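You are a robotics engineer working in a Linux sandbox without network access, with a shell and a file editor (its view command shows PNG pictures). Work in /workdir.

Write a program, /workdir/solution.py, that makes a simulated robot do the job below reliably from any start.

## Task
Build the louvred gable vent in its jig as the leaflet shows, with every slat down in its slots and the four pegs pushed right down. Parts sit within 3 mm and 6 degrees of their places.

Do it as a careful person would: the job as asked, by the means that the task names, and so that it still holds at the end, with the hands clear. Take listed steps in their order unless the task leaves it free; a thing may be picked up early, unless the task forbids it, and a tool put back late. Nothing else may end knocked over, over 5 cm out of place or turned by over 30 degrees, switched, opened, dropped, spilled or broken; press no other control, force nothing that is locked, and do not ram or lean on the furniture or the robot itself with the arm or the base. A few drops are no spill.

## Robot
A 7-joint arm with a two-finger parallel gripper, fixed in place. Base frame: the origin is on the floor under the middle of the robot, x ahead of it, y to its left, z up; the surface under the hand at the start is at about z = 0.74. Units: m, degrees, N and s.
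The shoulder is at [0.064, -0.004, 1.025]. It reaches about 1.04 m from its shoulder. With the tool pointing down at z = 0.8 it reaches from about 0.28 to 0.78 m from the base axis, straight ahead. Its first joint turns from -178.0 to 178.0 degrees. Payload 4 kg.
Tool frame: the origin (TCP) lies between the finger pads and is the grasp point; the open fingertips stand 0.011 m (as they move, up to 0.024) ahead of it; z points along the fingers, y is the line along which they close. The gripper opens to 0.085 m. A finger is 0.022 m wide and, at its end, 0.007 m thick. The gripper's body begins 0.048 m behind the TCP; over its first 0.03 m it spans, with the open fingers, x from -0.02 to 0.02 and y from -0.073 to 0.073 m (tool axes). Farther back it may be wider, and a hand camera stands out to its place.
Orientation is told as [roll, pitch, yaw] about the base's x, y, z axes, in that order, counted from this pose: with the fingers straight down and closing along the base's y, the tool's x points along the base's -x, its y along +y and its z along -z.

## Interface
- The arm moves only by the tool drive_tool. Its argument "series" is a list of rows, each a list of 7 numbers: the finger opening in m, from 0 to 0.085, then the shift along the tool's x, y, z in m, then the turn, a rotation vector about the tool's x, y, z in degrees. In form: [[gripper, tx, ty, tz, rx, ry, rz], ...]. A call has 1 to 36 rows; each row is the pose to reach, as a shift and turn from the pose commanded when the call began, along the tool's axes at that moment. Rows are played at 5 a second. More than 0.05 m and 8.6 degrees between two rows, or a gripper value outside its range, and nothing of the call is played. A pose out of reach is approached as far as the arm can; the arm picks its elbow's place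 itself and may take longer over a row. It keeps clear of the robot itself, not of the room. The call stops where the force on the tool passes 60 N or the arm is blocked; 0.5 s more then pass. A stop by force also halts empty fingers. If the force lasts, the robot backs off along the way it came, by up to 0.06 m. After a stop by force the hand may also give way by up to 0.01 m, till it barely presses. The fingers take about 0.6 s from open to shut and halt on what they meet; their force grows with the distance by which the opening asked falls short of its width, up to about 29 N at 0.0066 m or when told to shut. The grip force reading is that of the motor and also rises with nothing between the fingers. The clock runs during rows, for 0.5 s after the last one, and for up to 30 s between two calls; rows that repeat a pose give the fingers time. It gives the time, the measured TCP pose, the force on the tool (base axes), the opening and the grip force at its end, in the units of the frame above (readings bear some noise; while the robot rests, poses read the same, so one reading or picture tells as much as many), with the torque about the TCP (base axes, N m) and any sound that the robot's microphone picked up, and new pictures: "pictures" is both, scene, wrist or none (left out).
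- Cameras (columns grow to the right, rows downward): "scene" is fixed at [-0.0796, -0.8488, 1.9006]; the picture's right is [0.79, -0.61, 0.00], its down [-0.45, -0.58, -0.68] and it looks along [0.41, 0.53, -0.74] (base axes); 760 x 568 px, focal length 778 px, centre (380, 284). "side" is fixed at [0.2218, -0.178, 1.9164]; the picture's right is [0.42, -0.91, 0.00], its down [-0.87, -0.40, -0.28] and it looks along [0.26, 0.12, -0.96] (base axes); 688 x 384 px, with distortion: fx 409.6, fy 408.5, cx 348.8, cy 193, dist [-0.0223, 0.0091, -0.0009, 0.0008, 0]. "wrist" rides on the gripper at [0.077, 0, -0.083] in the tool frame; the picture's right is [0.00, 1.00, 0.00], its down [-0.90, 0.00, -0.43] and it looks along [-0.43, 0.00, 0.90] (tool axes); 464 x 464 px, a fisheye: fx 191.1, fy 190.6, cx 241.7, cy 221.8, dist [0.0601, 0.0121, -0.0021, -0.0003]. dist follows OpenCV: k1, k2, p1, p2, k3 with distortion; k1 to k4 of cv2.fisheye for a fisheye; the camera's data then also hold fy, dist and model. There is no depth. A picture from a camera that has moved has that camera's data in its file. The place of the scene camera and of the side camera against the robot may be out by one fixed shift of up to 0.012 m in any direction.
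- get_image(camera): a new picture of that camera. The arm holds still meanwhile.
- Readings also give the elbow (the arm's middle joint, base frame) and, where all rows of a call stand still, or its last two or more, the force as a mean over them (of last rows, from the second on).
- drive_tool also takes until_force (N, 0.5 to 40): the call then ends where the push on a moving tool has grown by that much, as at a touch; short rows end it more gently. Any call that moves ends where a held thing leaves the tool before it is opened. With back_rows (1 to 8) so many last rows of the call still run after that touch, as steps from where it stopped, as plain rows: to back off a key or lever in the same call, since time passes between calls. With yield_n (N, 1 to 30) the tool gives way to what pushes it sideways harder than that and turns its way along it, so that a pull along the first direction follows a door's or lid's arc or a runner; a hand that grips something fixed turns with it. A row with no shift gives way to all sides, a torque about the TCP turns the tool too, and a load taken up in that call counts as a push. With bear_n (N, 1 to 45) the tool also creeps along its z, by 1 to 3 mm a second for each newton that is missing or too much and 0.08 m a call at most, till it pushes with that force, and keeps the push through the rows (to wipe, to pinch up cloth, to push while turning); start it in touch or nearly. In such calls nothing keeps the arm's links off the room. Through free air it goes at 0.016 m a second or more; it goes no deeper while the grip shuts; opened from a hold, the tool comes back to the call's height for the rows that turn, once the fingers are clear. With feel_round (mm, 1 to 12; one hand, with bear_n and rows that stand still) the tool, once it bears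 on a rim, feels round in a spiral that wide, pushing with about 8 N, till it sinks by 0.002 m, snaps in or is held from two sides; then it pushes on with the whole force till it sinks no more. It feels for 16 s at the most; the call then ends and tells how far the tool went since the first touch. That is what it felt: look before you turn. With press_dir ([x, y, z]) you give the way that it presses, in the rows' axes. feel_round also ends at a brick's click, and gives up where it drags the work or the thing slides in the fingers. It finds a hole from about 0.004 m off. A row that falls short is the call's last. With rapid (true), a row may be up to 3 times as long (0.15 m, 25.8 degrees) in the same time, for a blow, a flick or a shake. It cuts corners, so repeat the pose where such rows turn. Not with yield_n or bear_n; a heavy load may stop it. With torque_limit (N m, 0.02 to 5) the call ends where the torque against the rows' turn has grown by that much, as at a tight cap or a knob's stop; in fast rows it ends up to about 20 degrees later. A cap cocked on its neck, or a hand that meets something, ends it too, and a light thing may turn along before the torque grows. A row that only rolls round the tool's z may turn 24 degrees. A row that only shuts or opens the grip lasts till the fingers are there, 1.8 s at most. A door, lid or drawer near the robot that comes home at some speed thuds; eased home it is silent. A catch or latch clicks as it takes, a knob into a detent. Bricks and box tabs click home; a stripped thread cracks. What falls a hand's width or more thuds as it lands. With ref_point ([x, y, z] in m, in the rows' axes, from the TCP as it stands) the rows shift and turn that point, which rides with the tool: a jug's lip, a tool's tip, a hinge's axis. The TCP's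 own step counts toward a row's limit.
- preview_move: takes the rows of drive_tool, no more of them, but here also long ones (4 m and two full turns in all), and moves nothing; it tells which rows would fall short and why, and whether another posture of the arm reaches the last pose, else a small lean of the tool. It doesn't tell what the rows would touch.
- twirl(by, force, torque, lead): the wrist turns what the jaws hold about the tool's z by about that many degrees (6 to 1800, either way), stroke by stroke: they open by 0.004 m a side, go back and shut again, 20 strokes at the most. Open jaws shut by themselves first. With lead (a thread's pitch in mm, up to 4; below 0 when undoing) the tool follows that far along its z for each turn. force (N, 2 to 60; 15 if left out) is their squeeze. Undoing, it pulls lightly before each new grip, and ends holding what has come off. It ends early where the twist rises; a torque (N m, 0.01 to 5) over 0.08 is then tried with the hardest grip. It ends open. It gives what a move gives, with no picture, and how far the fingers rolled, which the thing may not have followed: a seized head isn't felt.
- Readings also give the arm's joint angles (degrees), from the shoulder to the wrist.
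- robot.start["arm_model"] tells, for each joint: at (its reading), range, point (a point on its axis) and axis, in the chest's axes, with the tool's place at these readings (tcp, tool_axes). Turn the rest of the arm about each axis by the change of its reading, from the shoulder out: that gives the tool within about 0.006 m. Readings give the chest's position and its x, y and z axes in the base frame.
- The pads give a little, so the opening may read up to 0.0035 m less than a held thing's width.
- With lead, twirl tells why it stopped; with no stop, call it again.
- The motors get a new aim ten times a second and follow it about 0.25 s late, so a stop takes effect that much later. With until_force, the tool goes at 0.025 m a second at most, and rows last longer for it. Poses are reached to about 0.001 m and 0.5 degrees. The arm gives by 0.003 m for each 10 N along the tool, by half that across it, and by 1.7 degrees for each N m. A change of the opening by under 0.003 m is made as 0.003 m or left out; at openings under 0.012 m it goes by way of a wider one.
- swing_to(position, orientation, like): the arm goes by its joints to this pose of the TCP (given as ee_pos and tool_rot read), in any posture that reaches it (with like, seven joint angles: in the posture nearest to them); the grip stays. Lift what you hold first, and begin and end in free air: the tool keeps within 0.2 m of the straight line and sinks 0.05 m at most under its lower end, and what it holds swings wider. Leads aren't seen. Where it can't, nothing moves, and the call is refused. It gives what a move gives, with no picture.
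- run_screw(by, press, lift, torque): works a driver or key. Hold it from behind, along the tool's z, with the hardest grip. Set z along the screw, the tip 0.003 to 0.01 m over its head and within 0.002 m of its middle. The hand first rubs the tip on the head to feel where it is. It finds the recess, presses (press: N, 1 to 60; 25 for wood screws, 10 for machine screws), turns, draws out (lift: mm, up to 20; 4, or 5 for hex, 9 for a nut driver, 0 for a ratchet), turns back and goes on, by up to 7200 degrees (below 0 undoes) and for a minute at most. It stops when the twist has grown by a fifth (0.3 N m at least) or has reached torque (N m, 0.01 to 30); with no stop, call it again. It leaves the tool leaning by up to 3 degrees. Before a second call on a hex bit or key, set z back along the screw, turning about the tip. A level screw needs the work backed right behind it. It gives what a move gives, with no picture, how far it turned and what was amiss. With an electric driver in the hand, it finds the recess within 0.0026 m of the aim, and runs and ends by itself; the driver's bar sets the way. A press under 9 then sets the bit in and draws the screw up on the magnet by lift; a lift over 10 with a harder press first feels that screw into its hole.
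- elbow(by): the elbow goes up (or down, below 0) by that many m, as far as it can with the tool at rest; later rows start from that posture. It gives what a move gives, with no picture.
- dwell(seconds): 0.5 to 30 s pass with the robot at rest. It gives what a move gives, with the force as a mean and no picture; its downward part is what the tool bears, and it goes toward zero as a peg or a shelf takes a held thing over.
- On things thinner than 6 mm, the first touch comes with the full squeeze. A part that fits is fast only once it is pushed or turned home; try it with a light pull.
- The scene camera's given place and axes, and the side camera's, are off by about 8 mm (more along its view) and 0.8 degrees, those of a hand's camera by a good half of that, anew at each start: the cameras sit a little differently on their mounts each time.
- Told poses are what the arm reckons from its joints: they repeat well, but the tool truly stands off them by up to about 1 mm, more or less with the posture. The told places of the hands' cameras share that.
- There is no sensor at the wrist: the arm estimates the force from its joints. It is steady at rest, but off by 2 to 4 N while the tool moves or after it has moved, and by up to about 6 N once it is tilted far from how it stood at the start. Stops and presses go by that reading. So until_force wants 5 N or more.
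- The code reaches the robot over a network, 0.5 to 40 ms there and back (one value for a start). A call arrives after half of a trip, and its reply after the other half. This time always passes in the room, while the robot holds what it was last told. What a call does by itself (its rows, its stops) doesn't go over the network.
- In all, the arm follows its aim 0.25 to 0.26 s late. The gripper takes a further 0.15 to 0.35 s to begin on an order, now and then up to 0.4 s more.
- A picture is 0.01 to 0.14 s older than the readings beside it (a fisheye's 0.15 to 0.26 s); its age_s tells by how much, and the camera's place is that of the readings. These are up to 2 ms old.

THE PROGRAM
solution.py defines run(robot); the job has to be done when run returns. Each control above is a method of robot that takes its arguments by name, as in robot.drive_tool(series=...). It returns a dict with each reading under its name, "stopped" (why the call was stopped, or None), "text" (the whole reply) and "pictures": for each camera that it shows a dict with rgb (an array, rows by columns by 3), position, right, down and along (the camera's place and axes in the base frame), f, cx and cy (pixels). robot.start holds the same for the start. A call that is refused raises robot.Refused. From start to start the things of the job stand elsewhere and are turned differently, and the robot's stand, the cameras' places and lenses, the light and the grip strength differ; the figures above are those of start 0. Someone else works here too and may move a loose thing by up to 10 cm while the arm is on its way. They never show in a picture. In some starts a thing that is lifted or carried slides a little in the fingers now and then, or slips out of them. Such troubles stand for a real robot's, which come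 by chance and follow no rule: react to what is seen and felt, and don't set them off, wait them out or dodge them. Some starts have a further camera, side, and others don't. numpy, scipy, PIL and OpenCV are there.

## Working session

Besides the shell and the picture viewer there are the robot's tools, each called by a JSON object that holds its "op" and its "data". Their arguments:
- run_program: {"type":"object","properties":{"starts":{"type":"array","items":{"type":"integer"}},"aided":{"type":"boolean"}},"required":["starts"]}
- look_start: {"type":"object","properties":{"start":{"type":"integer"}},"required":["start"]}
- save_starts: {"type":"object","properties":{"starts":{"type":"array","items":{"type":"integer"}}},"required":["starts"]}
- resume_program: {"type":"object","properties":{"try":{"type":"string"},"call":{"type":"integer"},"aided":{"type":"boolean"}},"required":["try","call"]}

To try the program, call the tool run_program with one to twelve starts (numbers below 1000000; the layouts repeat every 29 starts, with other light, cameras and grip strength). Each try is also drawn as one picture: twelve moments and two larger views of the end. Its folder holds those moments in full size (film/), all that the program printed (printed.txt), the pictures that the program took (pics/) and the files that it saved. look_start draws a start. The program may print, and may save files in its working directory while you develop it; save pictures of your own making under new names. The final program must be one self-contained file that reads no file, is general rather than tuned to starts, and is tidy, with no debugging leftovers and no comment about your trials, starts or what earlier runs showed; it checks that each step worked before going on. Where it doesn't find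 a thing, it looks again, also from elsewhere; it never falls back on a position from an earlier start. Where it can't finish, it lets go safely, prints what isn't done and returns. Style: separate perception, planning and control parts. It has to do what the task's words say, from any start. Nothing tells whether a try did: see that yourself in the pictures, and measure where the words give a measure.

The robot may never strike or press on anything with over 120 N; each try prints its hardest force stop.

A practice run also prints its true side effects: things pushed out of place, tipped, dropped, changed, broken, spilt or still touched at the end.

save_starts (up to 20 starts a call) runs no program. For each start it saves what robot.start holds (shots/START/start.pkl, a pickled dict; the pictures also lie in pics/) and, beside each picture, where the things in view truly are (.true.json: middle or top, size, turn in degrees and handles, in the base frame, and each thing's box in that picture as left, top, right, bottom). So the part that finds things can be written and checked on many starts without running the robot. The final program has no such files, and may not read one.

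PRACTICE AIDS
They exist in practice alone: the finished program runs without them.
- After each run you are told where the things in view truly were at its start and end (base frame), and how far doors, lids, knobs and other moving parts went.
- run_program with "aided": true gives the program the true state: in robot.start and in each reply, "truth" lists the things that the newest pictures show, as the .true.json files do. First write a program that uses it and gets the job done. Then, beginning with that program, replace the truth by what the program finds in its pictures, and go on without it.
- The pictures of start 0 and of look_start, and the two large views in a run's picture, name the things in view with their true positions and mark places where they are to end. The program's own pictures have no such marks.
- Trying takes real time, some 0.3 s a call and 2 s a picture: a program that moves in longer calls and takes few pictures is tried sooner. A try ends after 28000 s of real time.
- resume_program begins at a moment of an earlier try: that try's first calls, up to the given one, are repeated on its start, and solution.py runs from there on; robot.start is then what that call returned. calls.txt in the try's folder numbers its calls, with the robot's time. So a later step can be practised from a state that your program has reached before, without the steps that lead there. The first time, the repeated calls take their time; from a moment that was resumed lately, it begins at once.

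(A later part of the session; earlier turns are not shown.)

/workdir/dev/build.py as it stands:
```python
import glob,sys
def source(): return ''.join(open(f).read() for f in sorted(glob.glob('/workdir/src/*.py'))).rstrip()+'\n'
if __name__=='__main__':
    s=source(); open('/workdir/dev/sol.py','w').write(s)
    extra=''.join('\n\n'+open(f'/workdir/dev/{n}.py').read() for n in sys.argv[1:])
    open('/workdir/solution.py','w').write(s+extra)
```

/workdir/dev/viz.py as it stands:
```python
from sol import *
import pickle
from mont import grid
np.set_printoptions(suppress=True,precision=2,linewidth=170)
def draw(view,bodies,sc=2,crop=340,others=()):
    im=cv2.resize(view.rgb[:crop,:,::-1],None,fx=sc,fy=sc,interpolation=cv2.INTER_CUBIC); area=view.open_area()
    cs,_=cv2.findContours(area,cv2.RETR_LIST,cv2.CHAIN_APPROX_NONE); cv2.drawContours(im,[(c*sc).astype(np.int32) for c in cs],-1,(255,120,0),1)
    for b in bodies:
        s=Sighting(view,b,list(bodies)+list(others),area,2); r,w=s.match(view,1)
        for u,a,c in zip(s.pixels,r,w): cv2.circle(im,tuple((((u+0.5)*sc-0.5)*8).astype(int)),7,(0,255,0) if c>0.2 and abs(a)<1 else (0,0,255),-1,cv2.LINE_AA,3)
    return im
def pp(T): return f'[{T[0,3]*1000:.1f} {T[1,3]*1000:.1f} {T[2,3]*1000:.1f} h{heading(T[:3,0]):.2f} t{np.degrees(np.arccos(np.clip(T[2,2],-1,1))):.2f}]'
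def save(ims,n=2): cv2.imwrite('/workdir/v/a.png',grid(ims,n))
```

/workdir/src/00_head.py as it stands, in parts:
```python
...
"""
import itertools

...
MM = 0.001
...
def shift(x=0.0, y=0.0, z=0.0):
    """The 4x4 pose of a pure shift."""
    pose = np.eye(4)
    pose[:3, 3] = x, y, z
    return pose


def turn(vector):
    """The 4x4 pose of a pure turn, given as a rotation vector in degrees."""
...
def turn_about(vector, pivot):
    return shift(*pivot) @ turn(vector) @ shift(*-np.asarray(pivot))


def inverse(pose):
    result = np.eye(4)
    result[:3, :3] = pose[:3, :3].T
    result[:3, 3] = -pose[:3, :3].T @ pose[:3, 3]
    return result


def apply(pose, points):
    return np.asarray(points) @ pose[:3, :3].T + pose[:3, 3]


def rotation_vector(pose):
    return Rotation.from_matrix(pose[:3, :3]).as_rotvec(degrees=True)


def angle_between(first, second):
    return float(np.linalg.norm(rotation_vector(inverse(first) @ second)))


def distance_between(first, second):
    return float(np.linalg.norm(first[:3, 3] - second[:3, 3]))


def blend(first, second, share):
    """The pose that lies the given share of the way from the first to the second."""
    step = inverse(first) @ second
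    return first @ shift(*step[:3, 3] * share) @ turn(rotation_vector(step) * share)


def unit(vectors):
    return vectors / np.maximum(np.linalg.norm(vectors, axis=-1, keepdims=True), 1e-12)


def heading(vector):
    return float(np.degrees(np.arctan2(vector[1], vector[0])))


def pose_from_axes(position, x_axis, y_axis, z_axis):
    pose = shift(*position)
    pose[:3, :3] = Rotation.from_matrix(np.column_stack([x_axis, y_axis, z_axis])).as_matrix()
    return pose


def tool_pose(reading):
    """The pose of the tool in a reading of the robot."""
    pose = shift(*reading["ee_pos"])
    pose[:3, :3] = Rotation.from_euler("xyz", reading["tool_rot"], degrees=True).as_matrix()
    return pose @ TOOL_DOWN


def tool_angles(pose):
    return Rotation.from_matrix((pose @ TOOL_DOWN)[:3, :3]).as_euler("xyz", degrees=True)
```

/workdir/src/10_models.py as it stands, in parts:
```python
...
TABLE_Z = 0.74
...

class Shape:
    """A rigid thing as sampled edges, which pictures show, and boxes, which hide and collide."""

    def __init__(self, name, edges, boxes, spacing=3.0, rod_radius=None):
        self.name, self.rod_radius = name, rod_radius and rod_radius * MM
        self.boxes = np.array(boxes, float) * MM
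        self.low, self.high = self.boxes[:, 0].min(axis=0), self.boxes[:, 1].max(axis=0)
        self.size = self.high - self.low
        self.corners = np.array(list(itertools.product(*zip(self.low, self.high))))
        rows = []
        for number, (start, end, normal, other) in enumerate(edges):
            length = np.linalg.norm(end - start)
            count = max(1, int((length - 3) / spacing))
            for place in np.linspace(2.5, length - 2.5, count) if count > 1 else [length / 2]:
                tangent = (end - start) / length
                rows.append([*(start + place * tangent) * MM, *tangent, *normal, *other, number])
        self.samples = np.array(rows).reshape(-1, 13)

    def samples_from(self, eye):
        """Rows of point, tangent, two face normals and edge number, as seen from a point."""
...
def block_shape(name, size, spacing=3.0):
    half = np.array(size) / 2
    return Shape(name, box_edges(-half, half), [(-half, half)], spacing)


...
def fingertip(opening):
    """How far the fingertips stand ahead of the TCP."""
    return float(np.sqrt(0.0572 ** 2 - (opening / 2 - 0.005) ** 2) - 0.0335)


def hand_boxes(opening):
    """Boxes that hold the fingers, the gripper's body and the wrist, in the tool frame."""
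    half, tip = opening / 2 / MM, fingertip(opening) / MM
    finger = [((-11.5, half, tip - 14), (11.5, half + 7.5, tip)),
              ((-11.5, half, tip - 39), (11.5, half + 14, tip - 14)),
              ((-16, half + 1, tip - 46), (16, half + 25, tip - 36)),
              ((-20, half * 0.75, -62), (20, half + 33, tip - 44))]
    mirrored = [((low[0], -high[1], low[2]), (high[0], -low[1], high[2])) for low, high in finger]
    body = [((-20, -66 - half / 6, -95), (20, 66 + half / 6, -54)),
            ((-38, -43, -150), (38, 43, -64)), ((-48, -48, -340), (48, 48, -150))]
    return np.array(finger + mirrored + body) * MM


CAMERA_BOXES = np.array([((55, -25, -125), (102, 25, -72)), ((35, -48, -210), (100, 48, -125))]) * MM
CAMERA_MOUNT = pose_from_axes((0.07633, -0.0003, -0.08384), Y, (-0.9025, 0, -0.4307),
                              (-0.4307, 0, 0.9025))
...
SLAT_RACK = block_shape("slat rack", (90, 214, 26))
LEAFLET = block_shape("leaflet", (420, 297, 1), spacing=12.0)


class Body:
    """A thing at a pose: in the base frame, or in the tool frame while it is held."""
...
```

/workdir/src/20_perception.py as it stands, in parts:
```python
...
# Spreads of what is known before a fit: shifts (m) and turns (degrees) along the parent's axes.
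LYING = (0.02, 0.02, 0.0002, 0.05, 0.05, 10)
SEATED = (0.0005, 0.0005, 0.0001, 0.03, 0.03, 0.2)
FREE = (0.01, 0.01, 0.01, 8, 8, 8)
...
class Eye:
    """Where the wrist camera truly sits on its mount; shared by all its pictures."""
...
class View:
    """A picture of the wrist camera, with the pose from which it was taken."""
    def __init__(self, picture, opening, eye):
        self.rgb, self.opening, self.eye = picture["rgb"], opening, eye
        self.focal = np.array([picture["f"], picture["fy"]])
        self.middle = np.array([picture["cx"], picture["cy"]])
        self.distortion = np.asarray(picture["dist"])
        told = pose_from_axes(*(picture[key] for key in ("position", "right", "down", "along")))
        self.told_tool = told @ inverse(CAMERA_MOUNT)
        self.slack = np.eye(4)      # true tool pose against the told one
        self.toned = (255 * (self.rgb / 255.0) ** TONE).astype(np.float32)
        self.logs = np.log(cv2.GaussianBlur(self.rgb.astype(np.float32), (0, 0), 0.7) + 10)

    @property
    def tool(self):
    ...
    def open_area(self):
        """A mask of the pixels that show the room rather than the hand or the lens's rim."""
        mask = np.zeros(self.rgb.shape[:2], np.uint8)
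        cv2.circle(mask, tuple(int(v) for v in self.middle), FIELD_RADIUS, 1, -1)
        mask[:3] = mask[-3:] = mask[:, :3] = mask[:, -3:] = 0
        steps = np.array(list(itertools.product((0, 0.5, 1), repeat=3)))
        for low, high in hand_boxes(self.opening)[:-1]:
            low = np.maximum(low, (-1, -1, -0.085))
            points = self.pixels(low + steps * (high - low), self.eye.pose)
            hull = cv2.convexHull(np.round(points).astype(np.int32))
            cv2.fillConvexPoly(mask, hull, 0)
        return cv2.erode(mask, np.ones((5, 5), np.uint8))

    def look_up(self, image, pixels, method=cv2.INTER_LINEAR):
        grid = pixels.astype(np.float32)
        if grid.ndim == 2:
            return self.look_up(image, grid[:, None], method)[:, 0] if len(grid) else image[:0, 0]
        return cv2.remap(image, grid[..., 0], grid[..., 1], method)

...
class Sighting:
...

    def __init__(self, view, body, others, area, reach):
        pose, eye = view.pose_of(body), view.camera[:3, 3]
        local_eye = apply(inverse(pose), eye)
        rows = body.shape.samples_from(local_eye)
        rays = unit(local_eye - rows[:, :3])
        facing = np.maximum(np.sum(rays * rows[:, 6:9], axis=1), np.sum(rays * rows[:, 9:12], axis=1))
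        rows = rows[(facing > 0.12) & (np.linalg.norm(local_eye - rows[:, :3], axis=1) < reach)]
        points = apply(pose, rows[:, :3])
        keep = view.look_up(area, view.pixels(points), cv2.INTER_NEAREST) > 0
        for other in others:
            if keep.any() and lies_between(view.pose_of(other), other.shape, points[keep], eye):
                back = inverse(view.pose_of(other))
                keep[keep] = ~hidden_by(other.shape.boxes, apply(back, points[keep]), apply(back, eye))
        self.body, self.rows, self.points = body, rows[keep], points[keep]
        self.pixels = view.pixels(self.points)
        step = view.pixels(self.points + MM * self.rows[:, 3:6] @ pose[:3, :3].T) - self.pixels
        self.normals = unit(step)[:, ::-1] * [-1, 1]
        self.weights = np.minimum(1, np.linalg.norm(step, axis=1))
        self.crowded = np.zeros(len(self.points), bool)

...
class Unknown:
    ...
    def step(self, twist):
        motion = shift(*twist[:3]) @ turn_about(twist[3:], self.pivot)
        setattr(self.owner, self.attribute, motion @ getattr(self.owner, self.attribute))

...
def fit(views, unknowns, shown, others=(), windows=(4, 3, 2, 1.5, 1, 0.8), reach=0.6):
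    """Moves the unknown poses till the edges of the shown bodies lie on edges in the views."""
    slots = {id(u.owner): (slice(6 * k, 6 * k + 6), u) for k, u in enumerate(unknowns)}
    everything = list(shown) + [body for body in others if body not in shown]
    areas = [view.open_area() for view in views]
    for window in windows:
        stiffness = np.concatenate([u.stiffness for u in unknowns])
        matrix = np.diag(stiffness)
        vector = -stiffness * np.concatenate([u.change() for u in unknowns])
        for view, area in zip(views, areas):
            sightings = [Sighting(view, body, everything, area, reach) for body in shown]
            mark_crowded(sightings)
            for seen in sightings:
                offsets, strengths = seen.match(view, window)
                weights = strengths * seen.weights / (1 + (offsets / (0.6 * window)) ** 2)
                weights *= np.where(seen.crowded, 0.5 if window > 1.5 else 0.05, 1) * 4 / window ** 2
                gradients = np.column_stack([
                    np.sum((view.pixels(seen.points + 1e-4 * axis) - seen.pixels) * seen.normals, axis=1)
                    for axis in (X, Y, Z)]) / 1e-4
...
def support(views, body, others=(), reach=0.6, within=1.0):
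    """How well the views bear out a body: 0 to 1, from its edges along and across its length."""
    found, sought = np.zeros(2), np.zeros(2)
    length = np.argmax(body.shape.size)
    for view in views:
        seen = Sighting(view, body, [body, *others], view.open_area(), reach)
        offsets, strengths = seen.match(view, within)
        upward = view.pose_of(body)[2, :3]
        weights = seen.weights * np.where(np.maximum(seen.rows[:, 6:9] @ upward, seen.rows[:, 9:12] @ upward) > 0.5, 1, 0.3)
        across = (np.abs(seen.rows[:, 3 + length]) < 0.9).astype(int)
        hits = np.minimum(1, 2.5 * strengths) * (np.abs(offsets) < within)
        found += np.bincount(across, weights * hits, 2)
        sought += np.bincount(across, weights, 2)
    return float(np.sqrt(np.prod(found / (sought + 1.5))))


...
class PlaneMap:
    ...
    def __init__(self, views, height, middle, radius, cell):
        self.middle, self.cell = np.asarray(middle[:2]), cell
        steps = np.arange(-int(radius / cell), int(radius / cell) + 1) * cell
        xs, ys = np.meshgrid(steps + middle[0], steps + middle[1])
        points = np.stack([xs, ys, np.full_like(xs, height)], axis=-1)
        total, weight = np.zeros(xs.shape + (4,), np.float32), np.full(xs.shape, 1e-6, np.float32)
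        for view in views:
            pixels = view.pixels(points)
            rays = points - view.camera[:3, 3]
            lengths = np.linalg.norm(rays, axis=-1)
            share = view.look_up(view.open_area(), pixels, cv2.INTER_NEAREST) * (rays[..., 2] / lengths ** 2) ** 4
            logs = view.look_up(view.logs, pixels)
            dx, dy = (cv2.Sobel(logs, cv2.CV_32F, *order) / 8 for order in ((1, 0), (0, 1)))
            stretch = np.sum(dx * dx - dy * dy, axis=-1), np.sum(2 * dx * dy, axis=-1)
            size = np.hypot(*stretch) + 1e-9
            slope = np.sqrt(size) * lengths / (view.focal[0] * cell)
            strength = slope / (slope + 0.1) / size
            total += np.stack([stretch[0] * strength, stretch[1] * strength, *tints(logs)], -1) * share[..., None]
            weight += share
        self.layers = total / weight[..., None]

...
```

```bash
cd /workdir/src; python3 - <<'E'
import re
s=open('10_models.py').read()
s=s.replace('''        self.samples = np.array(rows).reshape(-1, 13)
''','''        self.samples = np.array(rows).reshape(-1, 13)
        self.shell = np.vstack([box_frame(low, high) for low, high in self.boxes])
''')
s=s.replace('''class Shape:''','''def box_frame(low, high):
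    """Points along the twelve edges of a box."""
    steps = [np.linspace(a, b, 2 + int((b - a) / 0.012)) for a, b in zip(low, high)]
    grid = np.array(list(itertools.product(*steps)))
    return grid[np.sum((grid == low) | (grid == high), axis=1) >= 2]


class Shape:''')
s=s.replace('''    return np.array(finger + mirrored + body) * MM


CAMERA_BOXES = np.array([((55, -25, -125), (102, 25, -72)), ((35, -48, -210), (100, 48, -125))]) * MM
''','''    return finger + mirrored + body


@functools.lru_cache(maxsize=None)
def hand_shape(opening):
    camera = [((55, -25, -125), (102, 25, -72)), ((35, -48, -210), (100, 48, -125))]
    return Shape("hand", [], hand_boxes(opening) + camera)


''')
s=s.replace('''LEAFLET = block_shape("leaflet", (420, 297, 1), spacing=12.0)
''','''LEAFLET = block_shape("leaflet", (420, 297, 1), spacing=12.0)
LEAFLET_LEAN = shift(z=0.004) @ turn(55 * X) @ shift(y=0.1485)     # from the middle of its foot
''')
open('10_models.py','w').write(s)
s=open('00_head.py').read().replace('import itertools','import functools\nimport itertools'); open('00_head.py','w').write(s)
s=open('20_perception.py').read()
s=s.replace("for low, high in hand_boxes(self.opening)[:-1]:","for low, high in np.array(hand_boxes(self.opening)[:-1]) * MM:")
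s=s.replace("LYING = (0.02, 0.02, 0.0002, 0.05, 0.05, 10)","LYING = (0.02, 0.02, 0.0001, 0.01, 0.01, 10)").replace("SEATED = (0.0005, 0.0005, 0.0001, 0.03, 0.03, 0.2)","SEATED = (0.0004, 0.0004, 0.00005, 0.01, 0.01, 0.15)")
s=s.replace('''        self.logs = np.log(cv2.GaussianBlur(self.rgb.astype(np.float32), (0, 0), 0.7) + 10)
''','''        self.logs = np.log(cv2.GaussianBlur(self.rgb.astype(np.float32), (0, 0), 0.7) + 10)
        self.area = self.open_area()
''')
s=s.replace("def __init__(self, view, body, others, area, reach):","def __init__(self, view, body, others, reach):").replace("keep = view.look_up(area,","keep = view.look_up(view.area,")
s=s.replace("    areas = [view.open_area() for view in views]\n","").replace("for view, area in zip(views, areas):","for view in views:").replace("everything, area, reach)","everything, reach)").replace("[body, *others], view.open_area(), reach)","[body, *others], reach)").replace("view.look_up(view.open_area(), pixels","view.look_up(view.area, pixels")
open('20_perception.py','w').write(s)
s=open('../dev/viz.py').read().replace("area=view.open_area()","area=view.area").replace(",area,2)",",2)"); open('../dev/viz.py','w').write(s)
E
cat > 30_planning.py <<'E'
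# ----------------------------------------------------------------------------------------------
# Planning
# ----------------------------------------------------------------------------------------------

class Kinematics:
    """The arm's joints and poses, for postures with the elbow straight up."""

    def __init__(self, start):
        model, chest = start["arm_model"], np.array(start["chest position"])
        self.at, self.limits = np.array(model["at"]), np.array(model["range"])
        self.points, self.axes = np.array(model["point"]) + chest, unit(np.array(model["axis"]))
        self.tool = pose_from_axes(np.array(model["tcp"]) + chest, *model["tool_axes"])
        links = self.links(np.zeros(7))
        upright = np.array([apply(link, point) for link, point in zip(links, self.points)])
        self.upright_tool = links[-1] @ self.tool
        self.shoulder = np.array([*upright[0, :2], upright[1, 2]])
        self.upper_arm, self.forearm = upright[3, 2] - upright[1, 2], upright[5, 2] - upright[3, 2]
        self.hand, self.offset = self.upright_tool[2, 3] - upright[5, 2], upright[5, 1] - upright[0, 1]

    def links(self, joints):
        motions = [turn_about(axis * change, point)
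                   for axis, point, change in zip(self.axes, self.points, joints - self.at)]
        return list(itertools.accumulate(motions, np.matmul))

    def pose(self, joints):
        return self.links(joints)[-1] @ self.tool

    def joints(self, pose):
        """The joint angles for a tool pose, or None if it isn't well within reach."""
        wrist = apply(pose, -self.hand * Z) - self.shoulder
        out = np.sqrt(max(wrist[0] ** 2 + wrist[1] ** 2 - self.offset ** 2, 1e-6))
        bend = (out ** 2 + wrist[2] ** 2 - self.upper_arm ** 2 - self.forearm ** 2) / (2 * self.upper_arm * self.forearm)
        if abs(bend) >= 1:
            return None
        elbow = np.arccos(bend)
        swing = heading(wrist) - heading((out, self.offset))
        lean = np.degrees(np.arctan2(out, wrist[2])
                          - np.arctan2(self.forearm * np.sin(elbow), self.upper_arm + self.forearm * bend))
        rest = inverse(turn(swing * Z) @ turn((lean + np.degrees(elbow)) * Y)) @ pose @ inverse(self.upright_tool)
        fifth, sixth, seventh = Rotation.from_matrix(rest[:3, :3]).as_euler("ZYZ", degrees=True)
        joints = np.array([swing, lean, 0, np.degrees(elbow), -fifth, sixth, -seventh])
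        margins = np.array([5, 5, 0, 8, 45, 5, 8])
        within = (joints > self.limits[:, 0] + margins * [1, 1, 1, 1, 1, 1, 1]) & (joints < self.limits[:, 1] - margins * [1, 1, 1, 0.3, 1, 1, 1])
        return joints if within.all() and sixth > 10 else None

    def strain(self, pose):
        """How awkward a pose is for the arm: 0 if easy, infinite if out of reach."""
        joints = self.joints(pose)
        if joints is None:
            return np.inf
        return max(0, 30 - joints[3]) / 20 + max(0, 25 - joints[5]) / 15 + max(0, abs(joints[6]) - 140) / 25


def distances_to_boxes(points, boxes):
    outside = np.maximum(boxes[:, None, 0] - points, points - boxes[:, None, 1])
    return np.linalg.norm(np.maximum(outside, 0), axis=2) + np.minimum(outside.max(axis=2), 0)


def gap(first, second, enough=0.05):
    """The distance between two bodies, told no higher than what is enough."""
    least = enough
    for one, other in ((first, second), (second, first)):
        points = apply(inverse(other.pose) @ one.pose, one.shape.shell)
        near = ((points > other.shape.low - enough) & (points < other.shape.high + enough)).all(axis=1)
        if near.any():
            least = min(least, distances_to_boxes(points[near], other.shape.boxes).min())
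    return float(least)


def lowest(body):
    return float(apply(body.pose, body.shape.shell)[:, 2].min())


def highest(body):
    return float(apply(body.pose, body.shape.shell)[:, 2].max())


def clearance(body, obstacles, enough=0.05):
    """The least distance from a body to the obstacles."""
    corners = apply(body.pose, body.shape.corners)
    low, high = corners.min(axis=0) - enough, corners.max(axis=0) + enough
    least = enough
    for other in obstacles:
        corners = apply(other.pose, other.shape.corners)
        if (corners.min(axis=0) < high).all() and (corners.max(axis=0) > low).all():
            least = min(least, gap(body, other, enough))
    return least


def hand_at(pose, opening):
    return Body(hand_shape(round(opening, 3)), pose)


def raised(pose, by):
    return shift(z=by) @ pose


def route(kinematics, start, goal, opening, load, obstacles, margin=0.015):
    """Tool poses that lead up from the start, over everything, and down to the goal; or None."""
    def movers(pose):
        return [hand_at(pose, opening)] + ([Body(load.shape, pose @ load.pose)] if load else [])

    def room(pose):
        return min(min(clearance(body, obstacles, margin), lowest(body) - TABLE_Z) for body in movers(pose))

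    def lifted(pose, height):
        """The pose lifted to a height, and drawn in towards the arm as far as that needs."""
        inward = unit((kinematics.shoulder - pose[:3, 3]) * [1, 1, 0])
        rise = max(0.0, height - min(lowest(body) for body in movers(pose)))
        for pull in np.arange(0, rise / 2 + 0.011, 0.005):
            joints = kinematics.joints(shift(*pull * inward + rise * Z) @ pose)
            if joints is not None:
                return joints
        return None

    needed = min(margin, 0.9 * room(start), 0.9 * room(goal))
    for height in TABLE_Z + np.array([0.02, 0.05, 0.07, 0.085, 0.1, 0.12, 0.15, 0.19, 0.24, 0.3]):
        first, last = lifted(start, height), lifted(goal, height)
        if first is None or last is None:
            continue
        count = 2 + int(np.max(np.abs(last - first) / [2.5, 2.5, 5, 4, 6, 6, 6]))
        poses = [kinematics.pose(joints) for joints in np.linspace(first, last, count)]
        if all(room(pose) >= (margin if height > TABLE_Z + 0.02 else needed) - 1e-6 for pose in poses):
            return [pose for pose in poses if min(distance_between(pose, end) + angle_between(pose, end) * MM
                                                  for end in (start, goal)) > 0.004] + [goal]
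    return None


def hold_pose(shape, along, end, pitch, depth):
    """The tool's pose in a part's frame: fingers across y, coming down z, tips a depth below the top.

    The camera is towards the given end (+1 or -1) of the part, and the fingers lean that way.
    """
    tips = shift(along, 0, shape.high[2] - depth) @ turn((90 - 90 * end) * Z) @ turn(-pitch * Y)
    return tips @ turn(180 * X) @ shift(z=-fingertip(shape.size[1]))


def viewpoint(position, bearing, pitch=0.0, roll=0.0):
    """The tool pose that puts the camera at a position, on the side of the tool given by a bearing."""
    attitude = turn(bearing * Z) @ turn(roll * X) @ turn(-pitch * Y) @ turn(180 * X)
    return shift(*position) @ attitude @ shift(*-CAMERA_MOUNT[:3, 3])


E
cat > 40_control.py <<'E'
# ----------------------------------------------------------------------------------------------
# Control
# ----------------------------------------------------------------------------------------------

class Trouble(Exception):
    """A step didn't work out."""


class Arm:
    """Moves the tool through poses in the base frame, and takes pictures."""

    def __init__(self, robot):
        self.robot, self.kinematics, self.eye = robot, Kinematics(robot.start), Eye()
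        self.reading = robot.start
        self.aim = self.pose        # the commanded pose, from which rows count
        self.grip = min(0.085, self.reading["opening"])

    @property
    def pose(self):
        return tool_pose(self.reading)

    @property
    def opening(self):
        return self.reading["opening"]

    def play(self, poses, **options):
        """Plays poses as rows of one call; tells whether all of them were reached."""
        steps = [inverse(self.aim) @ pose for pose in poses]
        rows = [[float(v) for v in (self.grip, *step[:3, 3], *rotation_vector(step))] for step in steps]
        self.reading = self.robot.drive_tool(series=rows, **options)
        arrived = not self.reading["stopped"] and distance_between(self.pose, poses[-1]) < 0.004
        self.aim = poses[-1] if arrived else self.pose
        return arrived

    def follow(self, poses, step=0.035, swing=7.0, rest=0, **options):
        """Goes through poses in straight lines, at most a step and a swing in each row."""
        rows, last = [], self.aim
        for pose in poses:
            count = 1 + int(max(distance_between(last, pose) / step, angle_between(last, pose) / swing))
            rows += [blend(last, pose, (k + 1) / count) for k in range(count)]
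            last = pose
        rows += [last] * rest
        while rows:
            count = 36
            for k, pose in enumerate(rows[:36]):
                if angle_between(self.aim, pose) > 150:
                    count = k
                    break
            part, rows = rows[:count], rows[count:]
            if not self.play(part, **options):
                return False
        return True

    def set_grip(self, opening):
        self.grip = opening
        self.play([self.aim] * 3)

    def look(self):
        """A view from where the arm stands, once it is at rest."""
        self.play([self.aim], pictures="wrist")
        return View(self.reading["pictures"]["wrist"], self.opening, self.eye)

    def raise_elbow(self):
        """Brings a sunken elbow back up, with the tool in free air."""
        joints = self.kinematics.joints(self.aim)
        if joints is not None and abs(self.reading["joint angles"][2]) > 20:
            self.reading = self.robot.swing_to(position=[float(v) for v in self.aim[:3, 3]],
                                               orientation=[float(v) for v in tool_angles(self.aim)],
                                               like=[float(v) for v in joints])
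            self.aim = self.pose


E
cat > ../dev/x_survey.py <<'E'
import pickle
def run(robot):
    arm=Arm(robot); K=arm.kinematics; log=[]
    def see(T,obs=()):
        r=route(K,arm.aim,T,arm.grip,None,obs)
        if r is None: print('no route',K.joints(T)); return
        ok=arm.follow(r); v=arm.look()
        log.append(dict(pic=arm.reading['pictures']['wrist'],opening=arm.opening,truth=arm.reading.get('truth')))
        if not ok or abs(arm.reading['joint angles'][2])>15: print(len(log),ok,K.joints(T).round(),arm.reading['joint angles'])
    if K.joints(arm.aim) is None: print('start',arm.reading['joint angles'])
    for az in (55,10,-35):
        a=np.radians(az); T=viewpoint(K.shoulder*[1,1,0]+[0.55*np.cos(a),0.55*np.sin(a),1.17],az)
        if az==55:
            r=robot.swing_to(position=[float(v) for v in T[:3,3]],orientation=[float(v) for v in tool_angles(T)],like=[float(v) for v in K.joints(T)]); arm.reading=r; arm.aim=arm.pose
        see(T)
    t=[t for l in log for t in l['truth'] if t['name']=='back jamb']
    if not t:
        see(viewpoint((0.55,0.15,1.05),15)); t=[t for l in log for t in l['truth'] if t['name']=='back jamb']
    t=t[0]; yaw=t['yaw'] if t['yaw']<0 else t['yaw']-180
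    J=shift(*t['centre'][:2],TABLE_Z)@turn(yaw*Z)@shift(y=-0.077)
    for x,y,z,b,pitch in ((0.52,0.0,0.3,None,0),(0.33,0.08,0.3,None,0),(0.28,-0.1,0.3,None,0),(0.1,-0.03,0.23,0,0),(0,0.03,0.23,90,0),(0,-0.17,0.28,90,0),(-0.1,-0.03,0.23,180,0),(-0.33,-0.1,0.3,None,0),(-0.3,0.08,0.3,None,0),(-0.48,0.05,0.3,None,0)):
        p=apply(J,(x,y,z)); b=heading(p-K.shoulder) if b is None else yaw+b
        for pitch in (0,10,20,30):
            T=viewpoint(p,b,pitch)
            if K.strain(T)<0.5: break
        see(T)
    pickle.dump((J,log),open('log.pkl','wb'))
E
cd ../dev; python3 build.py x_survey; python3 -c "
from viz import *
S=pickle.load(open('/workdir/shots/0/start.pkl','rb')); K=Kinematics(S); print(K.shoulder,K.upper_arm,K.forearm,K.hand,K.offset)
for q in ([20,40,0,80,30,50,20],[-30,60,0,30,-60,70,-120]):
    q=np.array(q,float); print(K.joints(K.pose(q)))
import time;t=time.time(); print(len(route(K,viewpoint((.5,.4,1),40),viewpoint((.5,-.4,.9),-90),0.085,None,[])),time.time()-t)
"
```

```text
[ 0.06 -0.    1.02] 0.42077618529053273 0.3143775494510077 0.30950023223990675 0.0011206933418723489
[20.   39.99  0.   80.04 30.01 49.97 19.97]
[ -30.     59.98    0.     29.96  -59.99   70.03 -120.05]
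32 0.012343406677246094
```

{"op": "run_program", "data": {"starts": [3,19,7], "aided": true}}

```text
start 3: the program ran to its end; ended at 56 s after 27 calls; force stops 0; side effects: none; picture: runs/006_start3/film.png
truly, at the start (base frame, m): front jamb middle [0.345, -0.172, 0.765], turned 85.0 degrees; louvre slat middle [0.505, 0.31, 0.776], turned -88.0 degrees; louvre slat middle [0.506, 0.274, 0.776], turned -88.0 degrees; louvre slat middle [0.507, 0.238, 0.776], turned -88.0 degrees; louvre slat middle [0.509, 0.202, 0.776], turned -88.0 degrees; louvre slat middle [0.51, 0.166, 0.776], turned -88.0 degrees; louvre slat middle [0.511, 0.13, 0.776], turned -88.0 degrees; notched rail middle [0.518, -0.375, 0.765], turned -3.0 degrees; notched rail middle [0.51, -0.429, 0.765], turned -1.0 degrees; cover strip middle [0.545, -0.519, 0.747], turned -174.0 degrees; cover strip middle [0.496, -0.627, 0.747], turned -175.0 degrees; tall peg middle [0.366, 0.199, 0.79], turned -93.0 degrees; tall peg middle [0.364, 0.163, 0.79], turned -93.0 degrees; tall peg middle [0.362, 0.127, 0.79], turned -93.0 degrees; tall peg middle [0.36, 0.091, 0.79], turned -93.0 degrees; slat block middle [0.508, 0.22, 0.753], turned -88.0 degrees
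truly, at the end (base frame, m): front jamb middle [0.345, -0.172, 0.765], turned 85.0 degrees; louvre slat middle [0.505, 0.31, 0.776], turned -88.0 degrees; louvre slat middle [0.506, 0.274, 0.776], turned -88.0 degrees; louvre slat middle [0.507, 0.238, 0.776], turned -88.0 degrees; louvre slat middle [0.509, 0.202, 0.776], turned -88.0 degrees; louvre slat middle [0.51, 0.166, 0.776], turned -88.0 degrees; louvre slat middle [0.511, 0.13, 0.776], turned -88.0 degrees; notched rail middle [0.518, -0.375, 0.765], turned -3.0 degrees; notched rail middle [0.51, -0.429, 0.765], turned -1.0 degrees; cover strip middle [0.545, -0.519, 0.747], turned -174.0 degrees; cover strip middle [0.496, -0.627, 0.747], turned -175.0 degrees; tall peg middle [0.366, 0.199, 0.79], turned -93.0 degrees; tall peg middle [0.364, 0.163, 0.79], turned -93.0 degrees; tall peg middle [0.362, 0.127, 0.79], turned -93.0 degrees; tall peg middle [0.36, 0.091, 0.79], turned -93.0 degrees; slat block middle [0.508, 0.22, 0.753], turned -88.0 degrees
2 True [10. 22.  0. 71.  0. 87.  0.] [19.7, 22.4, 15.7, 71.4, -6.0, 86.9, 5.3]
3 True [-35.  22.   0.  71.   0.  87.   0.] [-15.1, 23.6, 32.6, 72.3, -12.7, 87.5, 11.1]
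4 True [-54.  55.   0.  42.  -0.  63.   0.] [-43.7, 56.5, 32.1, 43.6, -30.7, 65.5, 12.4]
5 True [-40.  52.   0.  42.   0.  87.   0.] [-30.3, 52.8, 29.1, 42.9, -22.8, 88.2, 10.0]
6 True [-48.  27.   0.  87.   0.  65.   0.] [-25.6, 29.9, 34.6, 88.5, -18.0, 67.3, 16.1]
7 True [-19.  31.   0.  95.  -0.  53. -71.] [8.2, 36.2, 42.9, 96.6, -28.0, 58.6, -45.8]
8 True [-17.  29.   0. 100.   0.  51.  17.] [-3.6, 29.6, 19.5, 100.4, -12.0, 52.1, 28.1]
9 True [-30.   3.   0. 127.   0.  51.  30.] [-7.7, 2.5, 23.2, 127.3, -1.3, 50.5, 31.6]
12 True [17. 31.  0. 82.  0. 67.  0.] [26.7, 30.8, 15.9, 82.6, -8.7, 67.7, 7.5]

start 19: the program ran to its end; ended at 56 s after 27 calls; force stops 0; side effects: none; picture: runs/006_start19/film.png
truly, at the start (base frame, m): front jamb middle [0.482, 0.201, 0.765], turned -50.0 degrees; louvre slat middle [0.248, 0.626, 0.776], turned -30.0 degrees; louvre slat middle [0.279, 0.608, 0.776], turned -30.0 degrees; louvre slat middle [0.31, 0.59, 0.776], turned -30.0 degrees; louvre slat middle [0.341, 0.572, 0.776], turned -30.0 degrees; louvre slat middle [0.373, 0.555, 0.776], turned -30.0 degrees; louvre slat middle [0.404, 0.537, 0.776], turned -30.0 degrees; notched rail middle [0.771, 0.199, 0.765], turned 62.0 degrees; notched rail middle [0.74, 0.05, 0.765], turned 46.0 degrees; cover strip middle [0.814, 0.041, 0.747], turned 43.0 degrees; cover strip middle [0.92, -0.038, 0.747], turned -113.0 degrees; tall peg middle [0.252, 0.465, 0.79], turned -43.0 degrees; tall peg middle [0.278, 0.44, 0.79], turned -43.0 degrees; tall peg middle [0.305, 0.416, 0.79], turned -43.0 degrees; tall peg middle [0.331, 0.391, 0.79], turned -43.0 degrees
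truly, at the end (base frame, m): front jamb middle [0.482, 0.201, 0.765], turned -50.0 degrees; louvre slat middle [0.248, 0.626, 0.776], turned -30.0 degrees; louvre slat middle [0.279, 0.608, 0.776], turned -30.0 degrees; louvre slat middle [0.31, 0.59, 0.776], turned -30.0 degrees; louvre slat middle [0.341, 0.572, 0.776], turned -30.0 degrees; louvre slat middle [0.373, 0.555, 0.776], turned -30.0 degrees; louvre slat middle [0.404, 0.537, 0.776], turned -30.0 degrees; notched rail middle [0.771, 0.199, 0.765], turned 62.0 degrees; notched rail middle [0.74, 0.05, 0.765], turned 46.0 degrees; cover strip middle [0.814, 0.041, 0.747], turned 43.0 degrees; cover strip middle [0.92, -0.038, 0.747], turned -113.0 degrees; tall peg middle [0.252, 0.465, 0.79], turned -43.0 degrees; tall peg middle [0.278, 0.44, 0.79], turned -43.0 degrees; tall peg middle [0.305, 0.416, 0.79], turned -43.0 degrees; tall peg middle [0.331, 0.391, 0.79], turned -43.0 degrees; slat block middle [0.326, 0.581, 0.753], turned -30.0 degrees
start [125.9, -40.2, 79.3, 82.2, 40.6, 102.8, 141.0]
2 True [10. 22.  0. 71.  0. 87.  0.] [19.7, 22.1, 15.3, 71.6, -5.3, 87.0, 4.7]
3 True [-35.  22.   0.  71.   0.  87.   0.] [-15.1, 23.4, 32.6, 71.8, -12.1, 88.3, 10.8]
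4 False [-3. 69.  0. 17. -0. 64.  0.] [-0.5, 68.6, 19.9, 17.6, -20.2, 65.0, 3.6]
5 True [10. 58.  0. 36. -0. 66.  0.] [16.0, 57.9, 20.9, 37.7, -20.3, 66.2, 7.5]
6 True [ 5. 39.  0. 66.  0. 74.  0.] [16.3, 40.2, 23.3, 67.3, -15.3, 75.2, 10.9]
7 True [ 29.  45.   0.  69.  -0.  66. -74.] [45.2, 47.7, 33.4, 69.8, -25.6, 69.6, -56.5]

start 7: the program ran to its end; ended at 57 s after 27 calls; force stops 0; side effects: none; picture: runs/006_start7/film.png
truly, at the start (base frame, m): front jamb middle [0.328, 0.329, 0.765], turned -61.0 degrees; louvre slat middle [0.17, 0.786, 0.776], turned -56.0 degrees; louvre slat middle [0.19, 0.757, 0.776], turned -56.0 degrees; louvre slat middle [0.21, 0.727, 0.776], turned -56.0 degrees; louvre slat middle [0.231, 0.697, 0.776], turned -56.0 degrees; louvre slat middle [0.251, 0.667, 0.776], turned -56.0 degrees; louvre slat middle [0.271, 0.638, 0.776], turned -56.0 degrees; notched rail middle [0.736, 0.022, 0.765], turned 48.0 degrees; notched rail middle [0.59, 0.213, 0.765], turned -119.0 degrees; cover strip middle [0.687, 0.161, 0.747], turned 37.0 degrees; cover strip middle [0.73, 0.097, 0.747], turned 46.0 degrees; tall peg middle [0.137, 0.595, 0.79], turned -43.0 degrees; tall peg middle [0.163, 0.57, 0.79], turned -43.0 degrees; tall peg middle [0.189, 0.545, 0.79], turned -43.0 degrees; tall peg middle [0.215, 0.521, 0.79], turned -43.0 degrees; back jamb middle [0.525, 0.482, 0.777], turned -45.0 degrees
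truly, at the end (base frame, m): front jamb middle [0.328, 0.329, 0.765], turned -61.0 degrees; louvre slat middle [0.17, 0.786, 0.776], turned -56.0 degrees; louvre slat middle [0.19, 0.757, 0.776], turned -56.0 degrees; louvre slat middle [0.21, 0.727, 0.776], turned -56.0 degrees; louvre slat middle [0.231, 0.697, 0.776], turned -56.0 degrees; louvre slat middle [0.251, 0.667, 0.776], turned -56.0 degrees; louvre slat middle [0.271, 0.638, 0.776], turned -56.0 degrees; notched rail middle [0.736, 0.022, 0.765], turned 48.0 degrees; notched rail middle [0.59, 0.213, 0.765], turned -119.0 degrees; cover strip middle [0.687, 0.161, 0.747], turned 37.0 degrees; cover strip middle [0.73, 0.097, 0.747], turned 46.0 degrees; tall peg middle [0.137, 0.595, 0.79], turned -43.0 degrees; tall peg middle [0.163, 0.57, 0.79], turned -43.0 degrees; tall peg middle [0.189, 0.545, 0.79], turned -43.0 degrees; tall peg middle [0.215, 0.521, 0.79], turned -43.0 degrees; slat block middle [0.221, 0.712, 0.753], turned -56.0 degrees
2 True [10. 22.  0. 71.  0. 87.  0.] [19.2, 22.5, 15.2, 71.4, -5.8, 87.1, 5.2]
3 True [-35.  22.   0.  71.   0.  87.   0.] [-15.4, 23.7, 32.1, 71.8, -12.2, 88.0, 10.8]
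4 True [ 4. 57.  0. 34. -0. 79.  0.] [9.4, 57.1, 19.3, 34.7, -16.9, 80.0, 5.7]
5 True [20. 57.  0. 31.  0. 92.  0.] [23.4, 57.1, 16.2, 31.4, -13.5, 92.6, 4.7]
6 True [16. 28.  0. 86.  0. 66.  0.] [28.8, 28.7, 19.5, 86.7, -9.9, 66.6, 8.7]
7 True [ 44.  42.   0.  75.  -0.  63. -89.] [60.3, 44.3, 31.3, 75.7, -23.2, 66.4, -72.2]
```

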